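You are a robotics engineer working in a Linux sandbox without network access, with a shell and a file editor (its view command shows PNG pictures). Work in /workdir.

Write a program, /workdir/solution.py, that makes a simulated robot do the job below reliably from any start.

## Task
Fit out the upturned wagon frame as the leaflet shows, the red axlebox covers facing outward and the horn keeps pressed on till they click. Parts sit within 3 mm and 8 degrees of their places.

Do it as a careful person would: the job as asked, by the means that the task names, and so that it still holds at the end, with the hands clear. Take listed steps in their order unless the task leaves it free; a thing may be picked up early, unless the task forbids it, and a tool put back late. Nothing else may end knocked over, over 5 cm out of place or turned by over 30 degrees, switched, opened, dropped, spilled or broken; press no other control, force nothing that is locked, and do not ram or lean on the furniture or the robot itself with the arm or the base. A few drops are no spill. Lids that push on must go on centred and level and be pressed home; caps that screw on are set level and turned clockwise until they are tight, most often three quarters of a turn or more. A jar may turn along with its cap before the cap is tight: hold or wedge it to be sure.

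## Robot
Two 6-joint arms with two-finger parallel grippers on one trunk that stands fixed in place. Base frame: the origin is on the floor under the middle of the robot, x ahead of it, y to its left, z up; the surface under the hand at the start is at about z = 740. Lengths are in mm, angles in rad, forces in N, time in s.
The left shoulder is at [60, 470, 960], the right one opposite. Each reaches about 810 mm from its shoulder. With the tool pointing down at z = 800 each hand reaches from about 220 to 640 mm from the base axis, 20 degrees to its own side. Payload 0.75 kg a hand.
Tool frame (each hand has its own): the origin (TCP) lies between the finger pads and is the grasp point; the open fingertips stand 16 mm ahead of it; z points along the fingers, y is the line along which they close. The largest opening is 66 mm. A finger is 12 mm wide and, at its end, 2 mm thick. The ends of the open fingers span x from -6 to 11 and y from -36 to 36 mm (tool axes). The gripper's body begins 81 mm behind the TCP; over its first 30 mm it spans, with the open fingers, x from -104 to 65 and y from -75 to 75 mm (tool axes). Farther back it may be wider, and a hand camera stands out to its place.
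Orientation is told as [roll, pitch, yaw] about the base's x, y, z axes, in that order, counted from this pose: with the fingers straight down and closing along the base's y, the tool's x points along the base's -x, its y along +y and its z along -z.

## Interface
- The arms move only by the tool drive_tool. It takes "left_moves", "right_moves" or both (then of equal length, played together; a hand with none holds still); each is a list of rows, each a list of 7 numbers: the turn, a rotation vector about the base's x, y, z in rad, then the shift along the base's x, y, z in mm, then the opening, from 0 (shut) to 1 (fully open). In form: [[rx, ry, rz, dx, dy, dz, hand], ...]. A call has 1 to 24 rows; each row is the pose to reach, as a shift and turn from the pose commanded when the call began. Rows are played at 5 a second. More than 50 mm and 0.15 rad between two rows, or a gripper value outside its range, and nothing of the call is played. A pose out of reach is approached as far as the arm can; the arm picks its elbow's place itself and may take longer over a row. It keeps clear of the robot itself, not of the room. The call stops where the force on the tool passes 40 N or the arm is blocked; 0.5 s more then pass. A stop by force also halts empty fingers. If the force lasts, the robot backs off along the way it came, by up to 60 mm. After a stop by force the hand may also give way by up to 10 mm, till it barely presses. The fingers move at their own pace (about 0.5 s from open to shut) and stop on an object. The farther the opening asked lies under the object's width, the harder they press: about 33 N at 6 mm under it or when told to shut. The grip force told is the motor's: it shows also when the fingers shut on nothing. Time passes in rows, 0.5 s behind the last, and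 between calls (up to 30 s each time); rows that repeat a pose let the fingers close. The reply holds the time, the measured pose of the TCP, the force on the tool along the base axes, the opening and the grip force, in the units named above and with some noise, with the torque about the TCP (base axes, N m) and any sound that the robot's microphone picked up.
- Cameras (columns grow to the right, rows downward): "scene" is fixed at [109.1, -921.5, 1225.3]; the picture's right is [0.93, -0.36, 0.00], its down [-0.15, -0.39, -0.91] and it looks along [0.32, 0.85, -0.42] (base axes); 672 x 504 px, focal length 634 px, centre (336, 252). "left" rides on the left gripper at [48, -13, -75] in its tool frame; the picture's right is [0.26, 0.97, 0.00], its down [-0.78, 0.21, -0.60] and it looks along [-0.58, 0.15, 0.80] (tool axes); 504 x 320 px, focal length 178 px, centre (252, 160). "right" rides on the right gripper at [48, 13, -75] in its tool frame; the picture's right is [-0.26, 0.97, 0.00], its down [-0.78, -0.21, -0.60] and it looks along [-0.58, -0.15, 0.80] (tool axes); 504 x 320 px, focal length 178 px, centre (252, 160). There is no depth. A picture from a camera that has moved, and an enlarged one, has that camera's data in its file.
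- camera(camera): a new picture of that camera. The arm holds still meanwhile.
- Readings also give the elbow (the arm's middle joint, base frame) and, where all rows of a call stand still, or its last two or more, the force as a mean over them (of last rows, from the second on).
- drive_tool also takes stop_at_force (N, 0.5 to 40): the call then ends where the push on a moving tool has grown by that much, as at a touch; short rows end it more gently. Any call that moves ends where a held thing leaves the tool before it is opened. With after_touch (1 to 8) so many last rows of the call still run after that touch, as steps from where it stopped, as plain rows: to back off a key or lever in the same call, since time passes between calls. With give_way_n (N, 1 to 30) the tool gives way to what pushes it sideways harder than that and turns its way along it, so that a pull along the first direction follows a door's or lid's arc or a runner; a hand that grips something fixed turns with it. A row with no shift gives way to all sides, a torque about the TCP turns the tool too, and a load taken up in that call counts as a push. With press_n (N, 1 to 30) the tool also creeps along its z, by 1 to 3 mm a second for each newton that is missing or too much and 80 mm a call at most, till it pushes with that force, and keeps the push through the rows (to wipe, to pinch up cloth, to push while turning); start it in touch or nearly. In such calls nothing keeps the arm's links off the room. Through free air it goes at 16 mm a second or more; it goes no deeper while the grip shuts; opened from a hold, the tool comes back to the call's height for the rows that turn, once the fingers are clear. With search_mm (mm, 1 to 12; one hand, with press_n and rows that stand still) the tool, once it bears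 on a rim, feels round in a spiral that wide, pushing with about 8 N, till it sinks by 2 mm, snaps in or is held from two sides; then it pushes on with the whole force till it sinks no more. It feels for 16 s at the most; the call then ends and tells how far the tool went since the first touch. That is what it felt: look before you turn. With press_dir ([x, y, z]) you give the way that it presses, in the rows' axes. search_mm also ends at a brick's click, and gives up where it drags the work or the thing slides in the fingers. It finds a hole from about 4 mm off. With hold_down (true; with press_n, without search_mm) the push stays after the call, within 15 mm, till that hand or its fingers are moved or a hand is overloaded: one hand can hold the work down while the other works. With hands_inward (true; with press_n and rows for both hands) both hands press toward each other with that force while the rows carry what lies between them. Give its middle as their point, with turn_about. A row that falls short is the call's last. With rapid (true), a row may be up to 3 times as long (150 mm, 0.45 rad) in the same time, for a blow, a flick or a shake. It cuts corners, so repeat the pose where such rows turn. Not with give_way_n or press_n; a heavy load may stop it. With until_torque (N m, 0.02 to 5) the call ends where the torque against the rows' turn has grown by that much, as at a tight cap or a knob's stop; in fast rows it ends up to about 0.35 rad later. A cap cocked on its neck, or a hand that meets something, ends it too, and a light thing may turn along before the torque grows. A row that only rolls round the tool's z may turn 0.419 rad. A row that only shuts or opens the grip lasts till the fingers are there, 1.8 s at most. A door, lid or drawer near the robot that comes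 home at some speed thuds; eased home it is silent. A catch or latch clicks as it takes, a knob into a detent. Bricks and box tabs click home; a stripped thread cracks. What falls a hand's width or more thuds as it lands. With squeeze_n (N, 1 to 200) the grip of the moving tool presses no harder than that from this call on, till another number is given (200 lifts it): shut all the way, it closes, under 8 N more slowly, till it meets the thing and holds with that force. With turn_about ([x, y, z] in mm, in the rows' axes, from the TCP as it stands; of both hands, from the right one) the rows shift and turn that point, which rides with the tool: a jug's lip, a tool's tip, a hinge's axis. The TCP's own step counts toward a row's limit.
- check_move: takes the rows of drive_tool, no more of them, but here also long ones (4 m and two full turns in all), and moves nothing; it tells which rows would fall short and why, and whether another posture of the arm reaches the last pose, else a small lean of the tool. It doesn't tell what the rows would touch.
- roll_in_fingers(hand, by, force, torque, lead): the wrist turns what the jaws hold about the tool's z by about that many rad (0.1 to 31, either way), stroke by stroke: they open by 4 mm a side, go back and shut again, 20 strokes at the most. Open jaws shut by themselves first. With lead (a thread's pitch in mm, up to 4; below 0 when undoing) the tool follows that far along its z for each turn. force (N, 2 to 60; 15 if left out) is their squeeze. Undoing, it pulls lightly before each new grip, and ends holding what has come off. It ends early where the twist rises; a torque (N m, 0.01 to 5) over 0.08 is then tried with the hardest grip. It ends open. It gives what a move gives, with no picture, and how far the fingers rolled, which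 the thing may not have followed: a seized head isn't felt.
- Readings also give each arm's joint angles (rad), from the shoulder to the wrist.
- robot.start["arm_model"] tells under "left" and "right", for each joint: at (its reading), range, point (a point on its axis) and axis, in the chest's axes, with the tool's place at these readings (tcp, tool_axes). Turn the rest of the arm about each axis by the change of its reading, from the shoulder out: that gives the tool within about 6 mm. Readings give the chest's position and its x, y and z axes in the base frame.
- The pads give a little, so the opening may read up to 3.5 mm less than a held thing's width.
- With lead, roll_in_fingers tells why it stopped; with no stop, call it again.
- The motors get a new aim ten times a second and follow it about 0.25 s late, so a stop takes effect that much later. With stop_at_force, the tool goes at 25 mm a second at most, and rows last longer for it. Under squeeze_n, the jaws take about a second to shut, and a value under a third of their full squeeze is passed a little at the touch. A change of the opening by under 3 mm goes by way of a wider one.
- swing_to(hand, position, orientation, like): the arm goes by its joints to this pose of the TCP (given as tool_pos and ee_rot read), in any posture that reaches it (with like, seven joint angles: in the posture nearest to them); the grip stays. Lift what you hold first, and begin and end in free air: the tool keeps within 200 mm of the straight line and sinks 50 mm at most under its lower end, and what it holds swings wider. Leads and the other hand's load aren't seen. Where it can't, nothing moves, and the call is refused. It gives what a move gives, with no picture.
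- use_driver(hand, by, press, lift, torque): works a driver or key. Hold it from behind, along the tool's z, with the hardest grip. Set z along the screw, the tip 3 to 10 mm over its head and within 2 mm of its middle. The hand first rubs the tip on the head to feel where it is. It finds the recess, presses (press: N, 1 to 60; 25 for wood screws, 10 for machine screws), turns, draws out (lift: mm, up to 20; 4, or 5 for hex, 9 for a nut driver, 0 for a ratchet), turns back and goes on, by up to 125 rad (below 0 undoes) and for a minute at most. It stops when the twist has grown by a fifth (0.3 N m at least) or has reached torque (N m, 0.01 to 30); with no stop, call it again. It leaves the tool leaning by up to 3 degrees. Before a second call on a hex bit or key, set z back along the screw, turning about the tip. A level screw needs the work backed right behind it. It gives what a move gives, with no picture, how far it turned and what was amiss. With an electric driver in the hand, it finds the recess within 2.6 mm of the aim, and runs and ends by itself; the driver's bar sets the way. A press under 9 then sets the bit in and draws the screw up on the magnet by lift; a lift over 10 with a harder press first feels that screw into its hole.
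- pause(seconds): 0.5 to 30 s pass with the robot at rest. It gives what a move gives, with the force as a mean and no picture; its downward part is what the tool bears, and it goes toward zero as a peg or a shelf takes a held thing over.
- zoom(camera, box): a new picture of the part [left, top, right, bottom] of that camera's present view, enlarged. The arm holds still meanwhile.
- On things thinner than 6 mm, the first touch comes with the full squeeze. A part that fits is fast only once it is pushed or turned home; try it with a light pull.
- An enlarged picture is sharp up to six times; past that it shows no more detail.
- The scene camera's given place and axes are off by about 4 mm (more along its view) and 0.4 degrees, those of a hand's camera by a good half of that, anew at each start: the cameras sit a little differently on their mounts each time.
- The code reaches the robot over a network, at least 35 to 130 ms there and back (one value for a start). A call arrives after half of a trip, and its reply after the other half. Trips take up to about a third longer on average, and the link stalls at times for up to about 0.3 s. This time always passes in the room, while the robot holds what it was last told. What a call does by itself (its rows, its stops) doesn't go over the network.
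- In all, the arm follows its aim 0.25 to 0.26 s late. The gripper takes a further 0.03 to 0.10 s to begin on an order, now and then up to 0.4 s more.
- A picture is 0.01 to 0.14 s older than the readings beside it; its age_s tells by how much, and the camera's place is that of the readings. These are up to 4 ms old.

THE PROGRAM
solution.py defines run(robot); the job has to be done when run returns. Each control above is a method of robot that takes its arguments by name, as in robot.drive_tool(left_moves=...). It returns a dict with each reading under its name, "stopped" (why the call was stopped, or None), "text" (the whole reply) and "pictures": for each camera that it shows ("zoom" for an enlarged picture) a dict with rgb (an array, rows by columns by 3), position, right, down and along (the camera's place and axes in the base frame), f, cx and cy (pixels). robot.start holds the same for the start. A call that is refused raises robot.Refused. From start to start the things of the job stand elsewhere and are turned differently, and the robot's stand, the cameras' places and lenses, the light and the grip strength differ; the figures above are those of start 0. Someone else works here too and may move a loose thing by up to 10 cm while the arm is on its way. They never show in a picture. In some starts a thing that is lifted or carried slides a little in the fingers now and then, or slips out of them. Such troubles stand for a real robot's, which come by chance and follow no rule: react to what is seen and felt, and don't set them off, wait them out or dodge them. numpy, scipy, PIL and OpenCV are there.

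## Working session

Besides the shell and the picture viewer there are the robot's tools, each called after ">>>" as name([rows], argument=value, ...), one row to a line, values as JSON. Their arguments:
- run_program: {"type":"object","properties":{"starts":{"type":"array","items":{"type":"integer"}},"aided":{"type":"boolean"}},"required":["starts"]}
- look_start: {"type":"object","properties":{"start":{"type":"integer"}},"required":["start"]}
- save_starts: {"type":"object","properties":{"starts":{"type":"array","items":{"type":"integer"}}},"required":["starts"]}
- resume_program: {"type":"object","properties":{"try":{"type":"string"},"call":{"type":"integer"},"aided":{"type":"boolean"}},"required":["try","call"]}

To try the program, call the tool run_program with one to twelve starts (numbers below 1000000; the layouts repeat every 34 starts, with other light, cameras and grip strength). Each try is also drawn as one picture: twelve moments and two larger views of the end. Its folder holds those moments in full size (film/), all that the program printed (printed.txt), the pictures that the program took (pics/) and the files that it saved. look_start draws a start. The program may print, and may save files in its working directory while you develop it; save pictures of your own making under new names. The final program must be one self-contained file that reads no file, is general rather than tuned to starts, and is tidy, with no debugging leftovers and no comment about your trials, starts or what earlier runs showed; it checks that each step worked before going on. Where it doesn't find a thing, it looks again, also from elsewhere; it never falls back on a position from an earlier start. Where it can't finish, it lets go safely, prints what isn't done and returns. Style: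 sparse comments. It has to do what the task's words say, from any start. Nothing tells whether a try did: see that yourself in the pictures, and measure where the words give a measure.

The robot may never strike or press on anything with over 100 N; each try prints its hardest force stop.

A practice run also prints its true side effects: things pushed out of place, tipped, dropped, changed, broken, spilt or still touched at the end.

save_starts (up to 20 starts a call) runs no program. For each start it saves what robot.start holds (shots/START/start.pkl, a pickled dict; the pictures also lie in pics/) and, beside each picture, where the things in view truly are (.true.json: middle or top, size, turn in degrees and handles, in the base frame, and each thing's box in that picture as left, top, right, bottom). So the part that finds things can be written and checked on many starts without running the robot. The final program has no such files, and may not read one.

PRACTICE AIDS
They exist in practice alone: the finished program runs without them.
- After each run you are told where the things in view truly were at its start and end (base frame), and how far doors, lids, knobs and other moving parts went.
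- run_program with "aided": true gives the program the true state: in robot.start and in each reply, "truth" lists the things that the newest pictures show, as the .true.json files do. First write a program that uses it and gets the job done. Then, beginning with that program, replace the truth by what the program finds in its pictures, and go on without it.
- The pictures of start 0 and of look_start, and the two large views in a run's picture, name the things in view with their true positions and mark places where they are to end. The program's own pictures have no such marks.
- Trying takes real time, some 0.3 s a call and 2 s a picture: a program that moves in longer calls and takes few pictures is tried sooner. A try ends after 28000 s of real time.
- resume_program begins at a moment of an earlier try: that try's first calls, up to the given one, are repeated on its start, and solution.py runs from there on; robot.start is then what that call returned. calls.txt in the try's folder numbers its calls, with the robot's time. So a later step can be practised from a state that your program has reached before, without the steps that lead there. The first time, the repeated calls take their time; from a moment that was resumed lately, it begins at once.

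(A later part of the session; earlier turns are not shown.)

```bash
cd /workdir && cat src/j_handler.py
```

```text
# ---------------------------------------------------------------- handling parts

def sits(kind, T, place, mm=2.8, degrees=7):
    miss = step_to(T, matched(kind, T, place))
    return norm(miss[:3]) < mm and norm(miss[3:]) < degrees * DEG


def at_rest(kind, place):
    """The pose that a part takes in its place: a buffer droops in its hole."""
    out = place[:3, 2]
    return moved(place, np.r_[1.2 * out - 1.5 * Z, 4.5 * DEG * np.cross(Z, out)]) if kind == "buffer" else place


def filling(place, load, T):
    """The tool's pose, turned least from T, that puts its load in the place."""
    return matched(load.kind, T @ load.T, place) @ inv(load.T)


class Handler(Scout):
    """Picks parts up, fits them and sets them down."""

    def reach_for(self, arm, goal, way):
        arm.glide(shifted(goal, -14 * way), way, 10, 1.5)
        for left in (7, 2.5, 0.2):
            arm.creep(shifted(goal, -left * way), way)

    def pick(self, plan):
        arm, part, bench = plan.arm, plan.part, self.bench
        away = unit(Z - plan.pick.T[:3, 1] * plan.pick.T[2, 1])
        self.go(arm, shifted(plan.pick.T, 32 * away + part.bias * Z), OPEN)
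        view = arm.look_at(part.middle, SPANS[part.kind])
        found = refit(part.kind, shifted(part.T, part.bias * Z), [view], bench.wagon() + bench.loose(part), belief((2, 2, 0.5), 1))
        trace("before pick", part.kind, found.score, step_to(part.T, found.T)[:3], part.bias)
        bench.parts.remove(part)
        bench.hints.append((part.kind, part.T))
        if found.score < 0.45 or norm(found.T[:3, 3] - part.middle) > 6:
            raise Trouble(f"the {part.kind} has been moved")
        arm.jaws(plan.pick.opening)
        goal = shifted(plan.pick.T, found.T[:3, 3] - part.middle)
        self.reach_for(arm, goal, -away)
        trace("at pick", step_to(goal, arm.T)[:3], step_to(goal, arm.T)[3:] / DEG)
        off = (goal - arm.T)[:3, 3] @ arm.T[:3, :3] * [1, 0, 1]
        arm.jaws(0, 3)
        trace("width", arm.width, plan.grip.width, arm.reply[arm.name + "_gripper_force"])
        lying = inv(plan.pick.T) @ part.T
        across = np.ptp(at(lying, part.shape.hull)[:, 1])
        askew = part.kind not in ROUND and across > plan.grip.width + 2 and arm.width > plan.grip.width + 0.8
        if not plan.grip.width - 5 < arm.width < (across if askew else plan.grip.width) + 4:
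            raise Trouble(f"the fingers missed the {part.kind}")
        arm.load = Part(part.kind, shifted(lying if askew else inv(plan.grip.T), off))
        self.lift(arm)
        if arm.width < plan.grip.width - 5:
            raise Trouble(f"the {part.kind} has slipped")
        bench.hints.pop()
        self.check_load(arm)
        if askew:
            raise Trouble(f"the {part.kind} sits askew in the fingers")

    def lift(self, arm, height=40):
        """Raises the hand; a buffer that sticks in its hole is drawn out first."""
        if arm.load and arm.load.kind == "buffer":
            T = arm.T @ arm.load.T
            for place in self.bench.frame @ PLACES["buffer"]:
                if norm((T - place)[:3, 3]) < 20 and angle(T[:3, 2], place[:3, 2]) < 25 * DEG:
                    self.press(arm, shifted(arm.T, 24 * place[:3, 2]), place[:3, 2], 14)
                    if norm((arm.T @ arm.load.T - place)[:3, 3]) < ENTRY["buffer"] - 2:
                        self.bench.parts.append(Part("buffer", arm.T @ arm.load.T))
                        self.let_go(arm, arm.width + 10)
                        raise Trouble("a buffer sticks in its hole")
        goal = shifted(arm.T, height * Z)
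        arm.line(goal if arm.reaches(goal) else arm.drawn_in(goal), 10 if arm.reaches(goal, 22) else 4)

    def let_go(self, arm, opening):
        arm.jaws(opening)
        arm.load = None
        self.lift(arm, 45)

    def check_load(self, arm, view=None):
        """Measures how the part sits in the fingers."""
        load = arm.load
        view = view or arm.look_at(at(arm.T, load.middle), SPANS[load.kind])
        T = arm.T @ load.T
        found = refit(load.kind, T, [view], self.bench.wagon(), belief((1.5, 0.4, 1), (1.5, 4, 1.5), arm.T[:3, :3]))
        trace("in hand", found.score, *split(step_to(load.T, inv(arm.T) @ found.T)))
        if found.score > 0.4:
            load.T = inv(arm.T) @ found.T
        return found.score > 0.4

    def check_frame(self, arm, views, more=()):
        """The frame as this arm sees it now."""
        bench = self.bench
        blockers = [(*thing, 0.5) for thing in [*bench.wagon()[1:], *bench.loose(), *more]]
        blockers += [(arm.load.shape, arm.T @ arm.load.T, 1.5)] if arm.load else []
        prior = belief((4, 4, 1.5), (0.3, 0.3, 2))
        best = Fit(bench.frame)
        for start in [bench.frame, *scatter(np.array([bench.frame] * 10), (5, 5, 0), (0, 0, 1.5))]:
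            found = fit(FRAME, start, views[:1], blockers, prior, (8, 5, 3), gap=5)
            found = fit(FRAME, found.T, views, blockers, prior, (4, 2), anchor=start, gap=5)
            best = max(best, found, key=lambda f: f.score)
            if best.score > 0.66:
                break
        trace("frame", best.score, *split(step_to(bench.frame, best.T)))
        if best.score < 0.55:
            raise Trouble("the frame has been moved")
        bench.move_frame(best.T)
        return best.T

    def find_frame(self, arm):
        """Looks for the frame from above, near where it was and then farther around."""
        bench = self.bench
        for distance, turn, mm in ((260, 0, 15), (360, 40, 70), (400, -30, 150)):
            self.face(arm, bench.frame[:3, 3] + 30 * Z, distance, turn * arm.side, 15)
            found = spot_frame([arm.look()], scatter(np.array([bench.frame] * 40 * mm), (mm, mm, 0), (0, 0, 4 + mm / 5)))
            trace("find frame", found.score, found.count, step_to(bench.frame, found.T)[:3], step_to(bench.frame, found.T)[3:] / DEG)
            if found.score > 0.55 and found.count > 300:
                return bench.move_frame(found.T)
        raise Trouble("the wagon frame is not to be seen")

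    def aim(self, arm, place, in_sight=False):
        """Takes new pictures of the load and of a place on the frame. Gives the place's pose."""
        held = at(arm.T, arm.load.middle)
        toward = at(self.bench.frame, place[:3, 3]) - held
        views = [arm.look(), arm.look_at(held + unit(toward) * min(norm(toward) / 2, 12), SPANS[arm.load.kind] + 15)]
        frame = self.check_frame(arm, views)
        if not self.check_load(arm, views[1]) and in_sight:
            raise Trouble(f"the {arm.load.kind} is not seen in the fingers")
        return frame @ place

    def line_up(self, arm, place, planned, way):
        """Brings the load to the mouth of its place. Gives the tool's final pose."""
        load, mouth = arm.load, ENTRY[arm.load.kind] + 2
        target = self.aim(arm, place, True)
        for attempt in range(5):
            arm.glide(shifted(filling(target, load, planned), -mouth * way), way, HOVER[load.kind] - mouth, 0.9 + 0.15 * attempt)
            target = self.aim(arm, place)
            goal = filling(target, load, arm.T)
            miss = step_to(arm.T @ load.T, goal @ load.T)
            trace("lined up", miss[:3] @ self.bench.frame[:3, :3], miss[3:] @ self.bench.frame[:3, :3] / DEG)
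            if norm(np.cross(miss[:3], way)) < 1.1 + 0.15 * attempt and norm(miss[3:]) < (2.5 + 0.5 * attempt) * DEG:
                return goal
        raise Trouble(f"the {load.kind} can't be lined up")

    def press(self, arm, goal, way, most, at_end=3.0):
        """Creeps on till the tool is past the goal or is held back by so many newtons. Tells whether something clicked."""
        start = left = (goal - arm.T)[:3, 3] @ way
        softness, sent, lag, clicks = arm.softness(way)[1], 0, 0, arm.clicks
        while arm.clicks == clicks and left > -0.5 * at_end and lag < softness * (most if left > 1.2 else at_end):
            if lag > 2.5:
                more = min(3, 4 / softness)
                arm.shove(way, more)
                sent += more * softness
                if left > 2 and most > 4:
                    arm.rock()
                    goal = shifted(arm.T, way * ((goal - arm.T)[:3, 3] @ way))
            else:
                sent += max(arm.creep(shifted(goal, at_end * way), way, 0.5, 3), 0.5)
            left = (goal - arm.T)[:3, 3] @ way
            sent = max(sent, start - left)
            lag = sent - start + left
            trace("press", (arm.T - goal)[:3, 3] @ self.bench.frame[:3, :3], lag / softness, -force(arm) @ way, arm.reply.get("heard", ""))
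        if lag > 2:
            arm.shove(way, (1 - lag) / softness)
        return arm.clicks > clicks

    def insert(self, arm, place, stand):
        kind = arm.load.kind
        way = way_in(kind, self.bench.frame @ place)
        self.go(arm, shifted(stand.T, -HOVER[kind] * way + 10 * (1 + way[2]) * Z))
        for _ in range(4):
            goal = self.line_up(arm, place, stand.T, way)
            if self.press(arm, goal, way, PUSH[kind], PUSH[kind] if kind == "keep" else 3):
                break
            left = (self.aim(arm, place) - arm.T @ arm.load.T)[:3, 3]
            trace("seated", left @ self.bench.frame[:3, :3])
            if left @ way < SLIDE[kind]:
                break
            arm.line(shifted(arm.T, (left @ way - ENTRY[kind] - 10) * way), 4)
        else:
            raise Trouble(f"the {kind} doesn't go in")
        self.let_go(arm, stand.opening)

    def set_down(self, arm, stand):
        load = arm.load
        self.go(arm, shifted(stand.T, 30 * Z))
        height = 6 if self.check_load(arm) else 22
        goal = filling(stand.place, load, stand.T)
        arm.glide(shifted(goal, height * Z), -Z, 20, 5)
        self.press(arm, goal, -Z, 4, 4)
        self.bench.hints.append((load.kind, arm.T @ load.T))
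        self.let_go(arm, stand.opening)

    def push_home(self, kind, index):
        """Pushes on a buffer or a keep with the fingertips, if they can get there. Gives the arm that did it."""
        bench, options = self.bench, []
        place = bench.frame @ PLACES[kind][index]
        way, short = way_in(kind, place), 12 if kind == "buffer" else 2.5
        tools = shifted(place, -short * way) @ TOUCHES[kind]
        for arm in self.arms:
            costs = arm.strain(tools) + 4 * np.maximum(0.35 - tools[:, :3, 2] @ way, 0) + RANDOM.uniform(0, self.whim, len(tools))
            options.append((best_stand(arm, tools, costs, np.ones(len(tools)), bench.things(), 15, -15 * way), arm))
        stand, arm = min(options, key=lambda option: option[0].cost)
        trace("push home", kind, index, stand.cost, arm.name, stand.T is None or angle(stand.T[:3, 2], -Z) / DEG)
        if stand.T is None:
            return None
        touch = inv(bench.frame) @ shifted(stand.T, short * way)
        self.go(arm, shifted(stand.T, 30 * Z), 4)
        goal = self.check_frame(arm, [arm.look()]) @ touch
        arm.glide(shifted(goal, -7 * way), way, *((8, 4) if kind == "buffer" else (14, 1.5)))
        self.press(arm, goal, way, *((4, 3) if kind == "buffer" else (PUSH[kind], PUSH[kind])))
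        arm.line(shifted(arm.T, -12 * way), 4)
        self.lift(arm)
        arm.jaws(OPEN)
        return arm

    def fetch(self, arm, part):
        """Picks up, by any pinch, a part that lies too far off or too hemmed in. Tells whether there was a way to try."""
        def short(mm):
            along = stand.T[:3, 2]
            return moved(stand.T, np.r_[part.bias * Z - mm * along, np.cross(Z, along) * mm / 160])

        bench, stand = self.bench, pinch(arm, part, self.bench.things())
        if stand.T is None:
            return False
        trace("fetch", part.kind, part.middle, stand.cost, at(inv(stand.T), part.middle) - TIP, angle(stand.T[:3, 2], -Z) / DEG, arm.joints(stand.T) - arm.offsets)
        self.go(arm, arm.drawn_in(short(60)), stand.opening)
        arm.line(short(16), 6, 1.5)
        self.press(arm, short(1), stand.T[:3, 2], 3, 2)
        trace("at fetch", step_to(short(0), arm.T)[:3] @ stand.T[:3, :3], step_to(short(0), arm.T)[3:] / DEG, force(arm))
        bench.parts.remove(part)
        bench.hints.append((part.kind, part.T))
        arm.jaws(0, 3)
        if arm.width < 4:
            raise Trouble(f"the fingers missed the {part.kind}")
        arm.load = Part(part.kind, shifted(inv(stand.T) @ part.T, (short(0) - arm.T)[:3, 3] @ arm.T[:3, :3] * [1, 0, 1]))
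        bench.hints.pop()
        arm.line(arm.drawn_in(short(60)), 4, 1.5)
        self.check_load(arm)
        return True

    def tow_stand(self, end, path):
        grips, options = TOW_GRIPS[end], []
        for arm in self.arms:
            costs = np.max([arm.strain(frame @ grips) for frame in path], 0) + RANDOM.uniform(0, self.whim / 2, len(grips))
            rolls = np.array([[arm.joints(frame @ grip)[5] for frame in path[[0, -1]]] for grip in grips])
            costs[(abs(rolls).max(1) > 2.7) | (np.ptp(rolls, axis=1) > 2.5)] = np.inf
            options.append((best_stand(arm, path[0] @ grips, costs, np.full(len(grips), 20), self.bench.things(), 25), arm))
        return min(options, key=lambda option: option[0].cost)

    def tow(self, end, path):
        """Draws the frame along by a headstock."""
        bench, (stand, arm) = self.bench, self.tow_stand(end, path)
        if stand.T is None:
            raise Trouble("the frame can't be gripped")
        grip = inv(path[0]) @ stand.T
        self.go(arm, shifted(stand.T, 42 * Z), stand.opening)
        frame = self.check_frame(arm, [arm.look()])
        arm.glide(shifted(frame @ grip, 20 * Z), -Z, 16, 3)
        for left in (10, 3, 0):
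            arm.creep(shifted(frame @ grip, left * Z), -Z)
        arm.jaws(0, 3)
        if not 9 < arm.width < 16:
            raise Trouble("the fingers missed the frame")
        tools = [shifted(T @ grip, (frame @ grip - stand.T)[:3, 3]) for T in path[1:]]
        weight = 14 + sum(3.6 if kind == "wheelset" else 0.5 for kind, _ in bench.fitted)  # N
        outward = unit((tools[-1] - arm.T)[:2, 3]) @ unit(arm.wrist(arm.T)[:2])
        arm.haul(tools, weight * (0.22 + 0.15 * outward) + RANDOM.uniform(-0.5, 0.5) * self.whim)
        bench.move_frame(path[-1])
        self.let_go(arm, stand.opening)
        self.find_frame(arm)
```

```bash
cd /workdir && cat src/k_fitter.py
```

```text
# ---------------------------------------------------------------- the job

PHASES = dict(zip(ORDER, (0, 1, 1, 1, 2, 2)))  # the frame is placed anew for each


class Fitter(Handler):
    """Works through the leaflet, one step at a time."""

    def __init__(self, robot):
        super().__init__(robot)
        self.berth = None
        self.tows = self.regrips = self.rescues = self.searches = 0
        self.attempts = []  # each a place and the frame's pose at the time
        self.surveyed = self.upset = self.doubt = False
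        self.troubles = Counter()
        self.mishaps = Trouble, robot.Refused, ValueError, LookupError, cv2.error  # the last come from fits to odd pictures

    @property
    def stage(self):
        return self.surveyed + len(self.bench.fitted)

    @property
    def whim(self):
        return np.clip(1.5 * (self.troubles[self.stage] - 1), 0, 6)

    def undone(self):
        return [(kind, i) for kind in ORDER for i in range(len(PLACES[kind])) if (kind, i) not in self.bench.fitted]

    def unclicked(self):
        return sum(kind == "keep" for kind, _ in self.bench.fitted) > sum(arm.clicks for arm in self.arms)

    def due(self):
        return [job for job in self.undone() if job[0] == self.undone()[0][0]]

    def verify(self, kind, index, arm=None):
        """Notes whether a part is seen to sit in its place, starting with the arm that is above it."""
        bench, place, views = self.bench, at_rest(kind, PLACES[kind][index]), []
        midway = any(job != (kind, index) for job in self.undone())
        bench.fitted.discard((kind, index))
        point = at(bench.frame, place[:3, 3])
        for attempt in range(4):
            if attempt or not arm:
                arm = arm or self.nearest(point)
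                self.go(arm, self.viewpoint(arm, point, 125 + 0.4 * SPANS[kind], views), OPEN)
            whole = arm.look()
            views.append(arm.look_at(point, SPANS[kind] + 5))
            frame = self.check_frame(arm, [whole, views[-1]], [(SHAPES[kind], bench.frame @ place)])
            prior = belief(0.6 + 2 * abs(way_in(kind, place)), 1.5 if kind == "buffer" else 3, frame[:3, :3])
            found = refit(kind, frame @ place, views[-1:], bench.wagon(frame), prior)
            proud = (frame @ place - found.T)[:3, 3] @ way_in(kind, frame @ place)
            trace("verify", kind, index, found.score, (frame @ place - found.T)[:3, 3] @ frame[:3, :3], step_to(found.T, matched(kind, found.T, frame @ place))[3:] / DEG)
            crept_out = kind == "buffer" and proud > (1.5 if midway else 0.55 + 0.15 * attempt)
            if found.score > 0.5 and crept_out and sits(kind, found.T, frame @ place, 9, 12):
                pusher = attempt < 3 and self.push_home(kind, index)
                if midway and not pusher:
                    return bench.fitted.add((kind, index))
                arm, views = pusher or arm, []
            elif found.score > 0.5 and sits(kind, found.T, frame @ place) and proud < 2:
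                return bench.fitted.add((kind, index))
        if found.score > 0.6 and clearance(found.T[None, :3, 3], bench.loose()) > 0:
            bench.parts.append(Part(kind, found.T))
        else:
            bench.hints.append((kind, found.T))
        raise Trouble(f"a {kind} doesn't sit in its place")

    def click_keeps(self):
        """Presses on the keeps, the latest first, till all have clicked; else the latest has to go on anew."""
        bench = self.bench
        keeps = [i for kind, i in dict(self.attempts[::-1]) if kind == "keep" and (kind, i) in bench.fitted]
        for index in keeps:
            self.push_home("keep", index)
            if not self.unclicked():
                return
        if self.troubles[self.stage] % 3 == 2:
            bench.fitted.remove(("keep", keeps[0]))
            bench.parts.append(Part("keep", bench.frame @ PLACES["keep"][keeps[0]]))
        raise Trouble("a keep doesn't click")

    def plan_aside(self, part, taker, index, frames):
        """A move that stands the part where an arm can well take it on to a place."""
        plans = [Plan()]
        for arm in self.arms:
            if norm(part.middle - arm.shoulder) < arm.stretch + arm.hand:
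                goals, penalties = set_down_poses(self.bench, part, arm, taker, index, frames)
                plans.append(plan_move(arm, part, goals, self.bench, self.whim, penalties, limit=40))
        return min(plans, key=lambda plan: plan.cost)

    def rescue(self, part):
        """Brings a part that no usual grip can take to a free spot. Tells whether it did."""
        arm = self.nearest(part.middle)
        self.rescues += 1
        if part.kind == "wheelset" or self.rescues > 30 or not self.fetch(arm, part):
            return False
        self.get_rid(arm)
        return True

    def awkwardness(self, frames, job):
        """How hard a place is to fill in each pose of the frame; harder near poses in which that has failed."""
        failures = sum(np.exp(-(abs(spread(frames - frame, FOOTPRINT)).max((1, 2)) / 35) ** 2)
                       for tried, frame in self.attempts if tried == job)
        return np.minimum(efforts(frames, self.bench, self.arms, *job).min(0) + 3 * np.maximum(failures - 1, 0), 14)

    def arrange(self):
        """Takes a step toward having the frame where the arms reach all of it. Tells whether one was needed."""
        def burden(frames):
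            return sum(weight * self.awkwardness(frames, job) for job, weight in weights.items())

        bench, due = self.bench, self.due()
        phase, stuck = PHASES[due[0][0]], min(self.awkwardness(bench.frame[None], job)[0] for job in due) > 6
        if not stuck and self.berth and self.berth[0] == phase and abs(at(self.berth[1] - bench.frame, FOOTPRINT)).max() < 15:
            return False
        weights = {job: 3 if stuck and job in due else 0.7 if PHASES[job[0]] == phase else 0.03 + 0.27 * phase
                   for job in self.undone()}
        plans = tow_plans(bench, self.arms, burden) if self.tows < 32 else ()
        tows = next((tows for tows in plans if self.tow_stand(*tows[0])[0].cost < 15), None)
        if not tows:
            self.berth = phase, bench.frame
            return False
        whole = np.vstack([path for _, path in tows])
        for part in in_the_way(bench, whole):
            plan = self.plan_aside(part, self.arms[part.kind != "buffer"], 0, whole)
            trace("aside", part.kind, part.middle, plan.cost)
            if not plan.arm:
                part.stays = not (self.whim and self.rescue(part))
                return True
            self.pick(plan)
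            self.set_down(plan.arm, plan.put)
            self.follow_hints()
        self.tows += 1
        trace("tow", len(tows), tows[0][0], tows[0][1][-1][:3, 3], heading(tows[0][1][-1][:, 0]) / DEG)
        self.tow(*tows[0])
        self.doubt = self.tows % 4 == 0  # the buffers creep out on the way
        return True

    def fit_next(self):
        bench = self.bench
        awkward = {job: self.awkwardness(bench.frame[None], job)[0] for job in self.due()}
        kind, index = max(awkward, key=lambda job: awkward[job] if awkward[job] < 6 else -awkward[job])
        place, parts = bench.frame @ PLACES[kind][index], [part for part in bench.parts if part.kind == kind]
        approach = -(HOVER[kind] + 8) * way_in(kind, place)
        plan = min((plan_move(arm, part, place @ SYMMETRIES[kind], bench, self.whim, care=1.5, approach=approach)
                    for part in parts for arm in self.arms), key=lambda plan: plan.cost)
        trace("plan", kind, index, plan.cost, plan.arm and plan.arm.name, plan.arm and plan.part.middle,
              plan.arm and np.array([angle(stand.T[:3, 2], -Z) / DEG for stand in (plan.pick, plan.put)]))
        taker = self.arms[efforts(bench.frame[None], bench, self.arms, kind, index).argmin()]
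        excess = plan.cost - 1.5 * min(effort(bench.frame[None], taker, kind, index)[0], 6) - 2
        if excess > 1:
            aside = min((self.plan_aside(part, taker, index, bench.frame[None]) for part in parts), key=lambda plan: plan.cost)
            trace("regrasp", aside.cost, aside.arm and aside.part.middle, aside.arm and aside.put.T[:3, 3])
            if aside.cost < excess and not sits(kind, aside.part.T, aside.put.place, 25, 20) and self.regrips < (2 if plan.arm else 3):
                self.regrips += 1
                self.pick(aside)
                return self.set_down(aside.arm, aside.put)
            if not plan.arm and (not aside.arm or self.whim > 4) and self.regrips < 5 and any(map(self.rescue, parts)):
                self.regrips += 1
                return
        self.regrips = 0
        if not plan.arm:
            self.attempts += [((kind, index), bench.frame)] * 2
            for part in bench.parts:
                part.stays = False
            raise Trouble(f"no way to bring a {kind} to its place")
        self.pick(plan)
        self.attempts.append(((kind, index), bench.frame))
        self.insert(plan.arm, PLACES[kind][index], plan.put)
        plan.arm.jaws(OPEN)
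        self.verify(kind, index, plan.arm)

    def follow_hints(self):
        while self.bench.hints:
            kind, T = self.bench.hints.pop()
            self.inspect((kind,), T)

    def search(self):
        """Looks for lost parts, first in the places that they were last brought to."""
        bench = self.bench
        for kind, index in sorted({job for job, _ in self.attempts} - bench.fitted):
            if bench.missing(kind) > 0:
                with suppress(Trouble):
                    self.verify(kind, index)
                self.follow_hints()
        if any(bench.missing(kind) > 0 for kind in ORDER):
            self.survey(self.arms[::-1], vary=1.0)

    def audit(self):
        """Looks again at the fitted parts that nothing holds down."""
        fitted = self.bench.fitted
        covers = {"spring": lambda i: ("axlebox", i), "axlebox": lambda i: ("wheelset", i // 2)}
        for kind, i in sorted(fitted, key=lambda job: at(self.bench.frame, PLACES[job[0]][job[1]][:3, 3])[1]):
            if kind not in covers or covers[kind](i) not in fitted:
                self.verify(kind, i)
        self.doubt = False

    def recover(self):
        """Gets the hand up and empty, and finds the frame again."""
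        arm, bench = self.busy, self.bench
        arm.rest()
        if arm.load and arm.width < 4:
            bench.hints.append((arm.load.kind, arm.T @ arm.load.T))
            arm.load = None
        if not arm.load and arm.opening < arm.width + 1:
            arm.jaws(arm.width + 10)
        if arm.T[2, 3] < TABLE + 130:
            self.lift(arm, min(TABLE + 140 - arm.T[2, 3], 80))
        if arm.flipped:
            self.lift(arm, max(TABLE + 200 - arm.T[2, 3], 5))
            arm.sync(like=np.insert(arm.q, 2, 0).tolist())
        if arm.load and arm.load.kind == "wheelset":  # it blocks the view
            self.get_rid(arm)
        if self.surveyed:
            self.find_frame(arm)
        if arm.load:
            self.get_rid(arm)
        self.upset = False

    def get_rid(self, arm):
        """Sets the load down wherever its present grip allows."""
        bench, load = self.bench, arm.load
        goals, costs = set_down_poses(bench, Part(load.kind, arm.T @ load.T), arm, arm, 0, bench.frame[None])
        tools = (goals[:, None] @ SYMMETRIES[load.kind][::3] @ inv(load.T)).reshape(-1, 4, 4)
        hand = np.vstack([PALM.hull, *(at(T, shape.hull) for shape, T in fingers_at(np.eye(4), arm.width + 9))])
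        drops = np.maximum(bench.height(tools[:, :3, 3]) + 1.5 - spread(tools, hand)[..., 2].min(1), 0)
        tools[:, 2, 3] += drops
        costs = np.repeat(costs, len(tools) // len(goals)) + arm.strain(tools) + 2 * drops
        stand = best_stand(arm, tools, costs, np.full(len(tools), arm.width + 1), bench.things(), costs.min() + 15)
        if stand.T is None:
            raise Trouble(f"the {load.kind} can't be set down")
        stand.place = stand.T @ load.T
        self.set_down(arm, stand)

    def lower(self, arm):
        """Sets the load down on whatever is below it."""
        self.press(arm, shifted(arm.T, (TABLE - arm.T[2, 3]) * Z), -Z, 4, 4)
        self.let_go(arm, arm.width + 10)

    def step(self):
        bench = self.bench
        if self.upset:
            self.recover()
        elif not self.surveyed:
            self.bench = Bench()
            self.survey(self.arms[::-1], self.calibrate())
            self.surveyed = True
        elif bench.hints:
            self.follow_hints()
        elif self.unclicked():
            self.click_keeps()
        elif self.doubt:
            self.audit()
        elif any(bench.missing(kind) > 0 for kind in ORDER) and self.searches < 2:
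            self.searches += 1
            self.search()
        elif not any(part.kind == self.undone()[0][0] for part in bench.parts):
            self.searches = 1
            raise Trouble(f"a {self.undone()[0][0]} is not to be found")
        elif not self.arrange():
            self.fit_next()
            self.doubt = not self.undone()

    def knock_off(self, arm):
        """Leaves the hand empty and out of the way."""
        for put_down in (self.get_rid, self.get_rid, self.lower):
            with suppress(*self.mishaps):
                if arm.load:
                    put_down(arm)
                return self.park(arm)

    def work(self):
        reason = None
        while (self.undone() or self.unclicked() or self.doubt or self.upset) and self.troubles[self.stage] < 14:
            try:
                self.step()
            except self.mishaps as trouble:
                trace("TROUBLE", trouble)
                reason = trouble
                self.troubles[self.stage] += 1
                self.upset, self.searches = True, min(self.searches, 1)
                self.doubt |= not self.busy.synced and self.busy.width > 4
        for arm in sorted(self.arms, key=lambda arm: arm is not self.busy):
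            self.knock_off(arm)
        left = [f"{count} x {kind}" for kind, count in Counter(kind for kind, _ in self.undone()).items()]
        left += ["pressing a keep till it clicks"] * self.unclicked() + ["the last check of the parts"] * bool(self.doubt)
        print(f"Not done: {', '.join(left)} ({reason})." if left else "All parts are fitted, and all keeps have clicked.")


def run(robot):
    Fitter(robot).work()
```

```bash
cd /workdir && cat src/i_grips.py src/i_room.py
```

```text
# ---------------------------------------------------------------- choosing grips

TIP = np.array([3.4, 0, 16])


class Grip:
    """The tool's pose on a part: the fingers close along an axis and reach past a point by some depth."""

    def __init__(self, point, closing, tilt, depth, width, cost=0.0):
        along = rot(tilt * DEG * closing) @ -Z
        R = np.c_[np.cross(closing, along), closing, along]
        self.T, self.width, self.cost = pose(point - R @ (TIP - depth * Z), R), width, cost
        self.point = np.array(point, float)


def spins(step, flips):
    return np.array([pose(R=about_z(a * DEG) @ rot(flip * DEG * X)) for a in range(0, 360, step) for flip in flips])


def touch(tilt):
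    """The tool's pose on a buffer as the sides of the shut fingers meet its head."""
    T = Grip(0 * Z, Y, tilt, 1, 0).T
    points = at(T, finger_skin(4))
    return shifted(T, (SHAPES["buffer"].high[2] - points[norm(points[:, :2], axis=1) < 12, 2].min()) * Z)


def poke(tilt):
    """The tool's pose on a keep as the foremost corner of the shut fingers meets its top."""
    return Grip(6 * Z, Y, tilt, 0, 0).T @ pose(5 * np.sign(tilt) * X)


TOUCHES = {"buffer": np.vstack([spins(12, (0,)) @ touch(s * tilt) for s in (1, -1) for tilt in range(45, 120, 12)]),
           "keep": np.vstack([spins(15, (0,)) @ poke(tilt) for tilt in range(-45, 46, 9)])}
ANY_TILT = range(-180, 180, 9)
GRIPS = {
    "spring": [Grip(0 * Z, Y, tilt, depth, 11.5, cost)
               for tilt in range(-90, 91, 9) for depth, cost in ((5, 0), (3, 0.5), (1.5, 1.5))],
    "cylinder": [Grip(z * Z, Y, tilt, 4.5, 32, cost) for tilt in ANY_TILT for z, cost in ((1, 0), (4, 0.4))],
    "axlebox": [Grip(1.3 * Y, s * closing, tilt, depth, width, cost) for closing, width in ((Y, 18.6), (X, 27))
                for s in (1, -1) for tilt in ANY_TILT for depth, cost in ((5.5, 0), (3, 0.8))],
    "keep": [Grip(z * Z, closing, tilt, depth, width, cost) for closing, width in ((Y, 12), (X, 44))
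             for tilt in ANY_TILT for z, depth, cost in ((1, 4, 0), (1.5, 3, 0.5), (1, 1, 1.5), (0, 1.5, 1.5))],
    "buffer": [Grip(z * Z, Y, s * (90 + tilt), 5, 16, (tilt / 15) ** 2 + cost) for z, cost in ((2, 0), (4.5, 0.2))
               for s in (1, -1) for tilt in (-45, -30, -15, -8, 0, 8, 15, 30, 45)],
    "wheelset": [Grip(0 * Z, Y, 90 + tilt, 10, 12) for tilt in (-16, -8, 0, 8, 16)],
}
SYMMETRIES = {"spring": spins(15, (0, 180)), "cylinder": spins(15, (0,)), "axlebox": spins(360, (0,)),
              "keep": spins(180, (0,)), "buffer": spins(6, (0,)), "wheelset": spins(6, (0, 180))}
ROUND = ("spring", "cylinder", "buffer", "wheelset")


def matched(kind, T, place):
    """The pose that fills the place and is turned least from T."""
    if kind in ROUND:
        axis = place[:3, 2] * (-1 if kind in ("spring", "wheelset") and place[:3, 2] @ T[:3, 2] < 0 else 1)
        return pose(place[:3, 3], rot(unit(np.cross(T[:3, 2], axis)) * angle(T[:3, 2], axis)) @ T[:3, :3])
    return max(place @ SYMMETRIES[kind], key=lambda option: option[:3, 0] @ T[:3, 0])


class Stand:
    """A pose of the tool at a part, and how far the fingers open there."""

    def __init__(self, cost=np.inf, T=None, opening=OPEN):
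        self.cost, self.T, self.opening = cost, T, opening
        self.place = None


class Plan:
    def __init__(self, cost=np.inf, arm=None, part=None, grip=None, pick=None, put=None):
        self.cost, self.arm, self.part, self.grip, self.pick, self.put = cost, arm, part, grip, pick, put


def snugness(T, width, things):
    """A cost for how little room the hand has, and how far to open it."""
    best, shut = (np.inf, OPEN), at(T, finger_skin(width - 1))
    if gap(at(T, PALM_SKIN), things, 8) > 5:
        for slack, more in ((14, 0), (8, 0.4), (5, 1.5)):
            room = gap(at(T, finger_skin(width + slack)), things, 4)
            if room > 0.6:
                best = min(best, (more + 0.7 * max(0, 2.9 - room) ** 2, width + slack))
            if not -3.5 < room < 2.5:
                break
    if best[0] == np.inf:
        return best
    wheels = [thing for thing in things if thing[0] is SHAPES["wheelset"]]
    room = min(clearance(shut, wheels, 4), *(clearance(shut + up * Z, things, 4) for up in (5, 17, 29)))
    return (best[0] + max(0, 3.8 - room) ** 2 if room > 1.2 else np.inf), best[1]


def best_stand(arm, poses, costs, widths, things, limit, approach=0 * Z):
    best = Stand()
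    for i in np.argsort(costs):
        if costs[i] >= min(best.cost, limit):
            break
        if arm.reaches(poses[i], 3) and all(arm.reaches(shifted(poses[i], by)) for by in (40 * Z, approach)):
            cost, opening = snugness(poses[i], widths[i], things)
            if costs[i] + cost < best.cost:
                best = Stand(costs[i] + cost, poses[i], opening)
    return best


def plan_move(arm, part, goals, bench, whim, penalties=0.0, care=1.0, limit=25.0, approach=0 * Z):
    """The best way for an arm to bring a part to one of the goals with a single grip."""
    starts, skews = part.T @ SYMMETRIES[part.kind], np.zeros(len(SYMMETRIES[part.kind]))
    if part.kind not in ROUND:
        skews = np.repeat([0, 13, -13, 26, -26], len(starts)) * DEG
        starts = pose(part.middle) @ turns(np.outer(skews, Z)) @ pose(-part.middle) @ np.tile(starts, (5, 1, 1))
    options, things = [], bench.things(part)
    dislikes = (skews / (8 * DEG)) ** 2 + RANDOM.uniform(0, whim, len(starts))
    penalties = penalties + RANDOM.uniform(0, whim, len(goals))
    for grip in GRIPS[part.kind]:
        picks, puts = starts @ grip.T, goals @ grip.T
        first = arm.strain(picks) + dislikes + 3 * picks[:, 2, 1] ** 2
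        second = care * arm.strain(puts) + penalties
        options.append((grip.cost + first.min() + second.min(initial=np.inf), grip, picks, first, puts, second))
    best = Plan()
    for least, grip, picks, first, puts, second in sorted(options, key=lambda option: option[0]):
        spare = min(best.cost, limit) - least
        if not spare > 0:
            break
        put = best_stand(arm, puts, second, np.full(len(puts), grip.width), things, second.min() + spare, approach)
        pick = best_stand(arm, picks, first, grip.width + 28 * abs(skews), things,
                          first.min() + spare + second.min() - put.cost)
        if grip.cost + pick.cost + put.cost < best.cost:
            best = Plan(grip.cost + pick.cost + put.cost, arm, part, grip, pick, put)
            put.place = put.T @ inv(grip.T)
    return best


def pinch(arm, part, things):
    """Any stand at which the fingertips get hold of something of the part, as near its middle as can be."""
    points, outward, options = at(part.T, part.shape.skin(3)), about_z(heading(part.middle - arm.shoulder)), []
    for tilt, turn, reach in RANDOM.uniform((0, -100, 1), (52, 100, 14), (6000, 3)):
        off = RANDOM.normal(0, reach, 3) * [1, 0, 1]
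        T = pose(part.middle, outward @ about_y(-tilt * DEG) @ about_z(turn * DEG) @ DOWN) @ pose(off + 4 * Z - TIP)
        x, y, z = (at(inv(T), points) - TIP).T
        held = y[(abs(x) < 5) & (z < -2)]
        if len(held) > 2 and 8 < np.ptp(held) < 48:
            T = T @ pose((held.min() + held.max()) / 2 * Y)
            beyond = max(norm(arm.wrist(T)) - arm.stretch + 10, 0)
            options.append((norm(off) / 2 + np.ptp(held) / 5 + beyond / 10 + (tilt / 40) ** 2 + 6 * T[2, 1] ** 2, T, np.ptp(held)))
    best = Stand()
    for cost, T, width in sorted(options, key=lambda option: option[0]):
        if cost < best.cost and arm.reaches(T, -10) and gap(at(T, PALM_SKIN), things, 8) > 4:
            for slack, more in ((16, 0), (9, 1.5)):
                room = gap(at(T, finger_skin(width + slack)), things, 2.5)
                if room > 1 and cost + more + 2.5 - room < best.cost:
                    best = Stand(cost + more + 2.5 - room, T, width + slack)
    return best
# ---------------------------------------------------------------- choosing places on the table

def rim(x, y, step=16):
    return mirrored(lattice(np.arange(x, 0, -step), y, 0), lattice(x, np.arange(y, 0, -step), 0))


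FOOTPRINT = np.vstack([rim(END, 78), mirrored(lattice(142, 0, 0))])
BUFFER_ROOM = lattice(0, (-14, 14), (3, 21, 39, 57))  # in a buffer's axes; the last two rows for bringing it in
HEADSTOCK, TRAIL = 119.0, 270.0
TOW_GRIPS = {end: np.array([Grip(np.array([end * HEADSTOCK, y, 26]), s * X, tilt, 10, 12).T
                            for tilt in range(-45, 46, 9) for y in (18, -18) for s in (1, -1)]) for end in (1, -1)}


def spread(poses, points):
    """The points under each of many poses."""
    return points @ poses[:, :3, :3].transpose(0, 2, 1) + poses[:, None, :3, 3]


def towed(frames, ends, shifts):
    """Where the frames get to when one headstock is drawn along a line and the other end trails."""
    axes = frames[:, :3, 0] * ends[:, None]
    askew = wrap(heading(axes.T) - heading(shifts.T))
    out = turns(np.outer(2 * np.arctan(np.tan(askew / 2) * np.exp(-norm(shifts, axis=1) / TRAIL)) - askew, Z)) @ frames
    out[:, :3, 3] = frames[:, :3, 3] + shifts + HEADSTOCK * (axes - out[:, :3, 0] * ends[:, None])
    return out


def tow_path(frame, end, shift):
    shares = np.linspace(0, 1, 2 + int(norm(shift) / 7))
    return towed(np.array([frame] * len(shares)), np.full(len(shares), end), np.outer(shares, shift))


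def beside(frames, points):
    """How far each point lies from the room that the wagon takes up in each pose."""
    local = abs(spread(np.linalg.inv(frames), points)[..., :2])
    return np.minimum(*(norm(np.maximum(local - half, 0), axis=2) for half in ((END, 78), (165, 58))))


def in_the_way(bench, path):
    rooms = {part: beside(path, at(part.T, part.shape.bounds)).min(1) for part in bench.parts
             if not (part.kind == "wheelset" or part.stays or bench.carries(part))}
    return [part for part, room in rooms.items() if room[1:].min() < min(24, room[0] + 0.1) or room[-1] < 32]


@cache
def leans(kind, index):
    """For each way that the tool can lean as it fills a place: a cost, and its position and axis on the frame."""
    if index:
        mirror = np.diag([*np.where(PLACES[kind][index][:2, 3] < 0, -1, 1), 1, 1])
        return [(cost, mirror @ T) for cost, T in leans(kind, 0)]
    frame, best = pose(TABLE * Z), {}
    things = [(FRAME, frame)] + [(SHAPES[other], frame @ T) for other in ORDER[:ORDER.index(kind)] for T in PLACES[other]]
    for grip in sorted(GRIPS[kind], key=lambda grip: grip.cost):
        for T in PLACES[kind][0] @ SYMMETRIES[kind] @ grip.T:
            lean = tuple(np.round(6 * T[:2, 2]))
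            least = best.get(lean, (5,))[0]
            if T[2, 2] < -0.65 and grip.cost < least - 0.3:
                cost = grip.cost + snugness(frame @ T, grip.width, things)[0]
                if cost < least:
                    best[lean] = cost, T
    return list(best.values())


def effort(frames, arm, kind, index):
    """How awkward it is to fill a place, for each of many poses of the frame."""
    way, stops = way_in(kind, PLACES[kind][index]), (0, HOVER[kind] + 10) if kind == "buffer" else (0,)
    return np.min([cost + np.max([arm.strain(frames @ shifted(T, -back * way)) for back in stops], 0)
                   for cost, T in leans(kind, index)], 0)


def efforts(frames, bench, arms, kind, index):
    """The same for each arm, with the cost of passing the parts on to it."""
    middles = np.array([part.middle for part in bench.parts if part.kind == kind] or [bench.frame[:3, 3]])
    giver, relay = min(arms, key=lambda arm: norm(middles - arm.shoulder)), np.inf if kind == "wheelset" else 11
    costs = np.array([effort(frames, arm, kind, index) + (0 if arm is giver else min(remoteness(arm, middles).max(), relay))
                      for arm in arms])
    if kind == "buffer":
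        room = bench.room(spread(frames, at(PLACES[kind][index], BUFFER_ROOM))).min(1)
        costs += (np.maximum(10 - room, 0) / 3) ** 2
    return costs


def room_on_table(bench):
    """A function that tells for many poses of the frame how much room some points on it have."""
    cells = np.stack(np.meshgrid(np.arange(100, 900, 4.0), np.arange(-600, 600, 4.0), [TABLE]), -1)[:, :, 0]
    rooms = [bench.room(cells), bench.inside(cells) + 45, cells[..., 0] - TRUNK + 30]
    rooms += [norm((cells - part.middle)[..., :2], axis=2) - 30 for part in bench.parts if part.stays]
    room = np.float32(np.min(rooms, 0))
    return lambda frames, points: sample(room, (spread(frames, points) - cells[0, 0])[..., :2] / 4).min(1)


def tow_tree(bench, arms, passable, count=9000, depth=9):
    """Poses that a few tows can bring the frame to, what each costs, and its tows as rows of end and shift."""
    grips = {end: [grip for grip in TOW_GRIPS[end][::2] if snugness(bench.frame @ grip, 20, bench.wagon())[0] < 6]
             for end in (1, -1)}
    middles = np.array([part.middle for part in bench.parts])
    frames, costs, cleared, legs = bench.frame[None], np.zeros(1), np.zeros((1, len(middles)), bool), np.zeros((1, depth, 4))
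    for _ in range(depth):
        sectors = (heading(frames[:, :2, 0].T) / 0.25 + 13).astype(int)
        rarity = 1 / np.bincount(sectors)[sectors]
        origins, ends = RANDOM.choice(len(frames), count, p=rarity / rarity.sum()), RANDOM.choice((1, -1), count)
        shifts = RANDOM.choice(circle(1, 0, 360), count) * RANDOM.triangular(20, 50, 250, (count, 1))
        stops = np.array([towed(frames[origins], ends, share * shifts) for share in np.linspace(0, 1, 6)])
        sound = np.all([passable(stop) for stop in stops[1:]], 0)
        origins, ends, shifts, stops = origins[sound], ends[sound], shifts[sound], stops[:, sound]
        strain = np.full(len(ends), np.inf)
        for arm, (end, own) in itertools.product(arms, ((1, ends > 0), (-1, ends < 0))):
            for grip in grips[end]:
                strain[own] = np.minimum(strain[own], np.maximum(*(arm.strain(stop @ grip) for stop in stops[::5, own])))
        met = cleared[origins] | np.any([beside(stop, middles) < 40 for stop in stops[1::2]], 0)
        toll = 1.2 + 0.12 * len(bench.fitted) + norm(shifts, axis=1) / 200 + 0.4 * strain + 0.7 * (met ^ cleared[origins]).sum(1)
        route = np.concatenate([legs[origins, 1:], np.c_[ends, shifts][:, None]], 1)
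        frames, costs, cleared, legs = (np.concatenate(pair) for pair in
                                        ((frames, stops[-1]), (costs, costs[origins] + toll), (cleared, met), (legs, route)))
        order = np.argsort(costs)[:np.isfinite(costs).sum()]
        cells = np.c_[frames[order, :2, 3] / 16, heading(frames[order, :2, 0].T) / (7 * DEG)].round()
        best = order[np.unique(cells, axis=0, return_index=True)[1]]
        frames, costs, cleared, legs = frames[best], costs[best], cleared[best], legs[best]
    return frames, costs, legs


def tow_plans(bench, arms, burden):
    """Series of tows that lessen the burden of the frame's pose, the best first: for each tow the end and the path."""
    def cost(poses):
        W = spread(poses, body)
        return (burden(poses) + (np.maximum(85 + at(inv(bench.leaflet), W)[..., 0].max(1), 0) / 30) ** 2
                + 3 * ((np.maximum(60 - bench.inside(W), 0) / 30) ** 2).mean(1))

    room, buffer = room_on_table(bench), BUFFER_ROOM[BUFFER_ROOM[:, 2] < 30]
    body = np.vstack([FOOTPRINT] + [at(PLACES[kind][i], buffer) for kind, i in bench.fitted if kind == "buffer"])
    margin = min(room(bench.frame[None], body)[0] - 1, 8)
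    frames, tolls, legs = tow_tree(bench, arms, lambda poses: room(poses, body) > margin)
    tolls = np.where(tolls > 0, tolls + 1 + (np.maximum(16 - room(frames, body), 0) / 6) ** 2, np.inf)
    best = np.argsort(tolls + cost(frames))[:80]
    errors = scatter(np.array([np.eye(4)] * 5), (4, 4, 0), (0, 0, 2.5))
    outcomes = frames[best, None] @ np.concatenate([errors, np.linalg.inv(errors)])
    gains = cost(bench.frame[None]) - tolls[best] - cost(outcomes.reshape(-1, 4, 4)).reshape(len(best), -1).mean(1)
    for i in best[np.argsort(-gains)[:(gains > 0).sum()]]:
        tows = []
        for end, *shift in legs[i][legs[i, :, 0] != 0]:
            tows.append((int(end), tow_path(tows[-1][1][-1] if tows else bench.frame, end, np.array(shift))))
        yield tows


def remoteness(arm, points):
    """How awkward it is for an arm to grip something at each of the points."""
    across = np.cross(unit((points - arm.shoulder) * [1, 1, 0]), Z)
    tools = np.array([turns(across * lean * DEG) @ pose(R=DOWN) for lean in (0, 15, 30, 45)])
    tools[..., :3, 3] = points + 20 * Z
    return np.min([arm.strain(leaning) for leaning in tools], 0)


def set_down_poses(bench, part, giver, arm, index, frames):
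    """Poses on the table, clear of these poses of the frame, and how awkward it would be for the arm to go on from each."""
    kind, cells = part.kind, table_grid(bench.height, 0, 20).reshape(-1, 3)
    if kind == "wheelset":
        poses = [T @ spin for T in bench.stalls if clearance(at(T, SKINS[kind]), bench.loose(part)) > 8 for spin in spins(24, (0, 180))]
        return np.reshape(poses, (-1, 4, 4)), np.full(len(poses), 10.0)
    room = np.min([shape.distance(at(inv(T), cells + 14 * Z), 200) for shape, T in bench.fixtures()[2:] + bench.loose(part)]
                  + [beside(frames, cells).min(0) - 15, bench.inside(cells) - 25, abs(bench.off_boards(cells)) + 32], 0)
    room -= norm(part.shape.hull, axis=1).max()
    costs = 1.5 * remoteness(arm, cells) + 0.3 * remoteness(giver, cells)
    costs += norm(cells - part.middle, axis=1) / 300 + (np.maximum(60 - room, 0) / 25) ** 2
    costs[(room < 36) | (cells[:, 0] < TRUNK + 70)] = np.inf
    stances = np.array([pose(-(part.shape.hull @ R[2]).min() * Z, about_z(a * DEG) @ R) for R in CUBE for a in range(0, 90, 15)])
    stances = stances[stances[:, 2, 3] < max(18, stances[:, 2, 3].min() + 1)]
    last = min(leans(kind, index), key=lambda lean: min(lean[0] + arm.strain(frames[-1:] @ lean[1])[0], 20) + lean[1][2, 2])[1]
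    grips = SYMMETRIES[kind] @ inv(PLACES[kind][index]) @ last
    poses, penalties = [], []
    while len(poses) < 12 and np.isfinite(costs.min()):
        spot = cells[costs.argmin()]
        poses.append(pose(spot) @ stances)
        direct = arm.strain((poses[-1][:, None] @ grips).reshape(-1, 4, 4)).reshape(len(stances), -1).min(1)
        halfway = poses[-1].copy()
        halfway[:, :3, 2] = -unit(1.01 * Z + stances[:, :3, 2])
        penalties.append(costs.min() + np.minimum(1.5 * direct, 11 + np.minimum(arm.strain(halfway), 5) + 9 * (stances[:, 2, 2] < -0.5)))
        costs[norm(cells - spot, axis=1) < 70] = np.inf
    return np.reshape(poses, (-1, 4, 4)), np.ravel(penalties)
```

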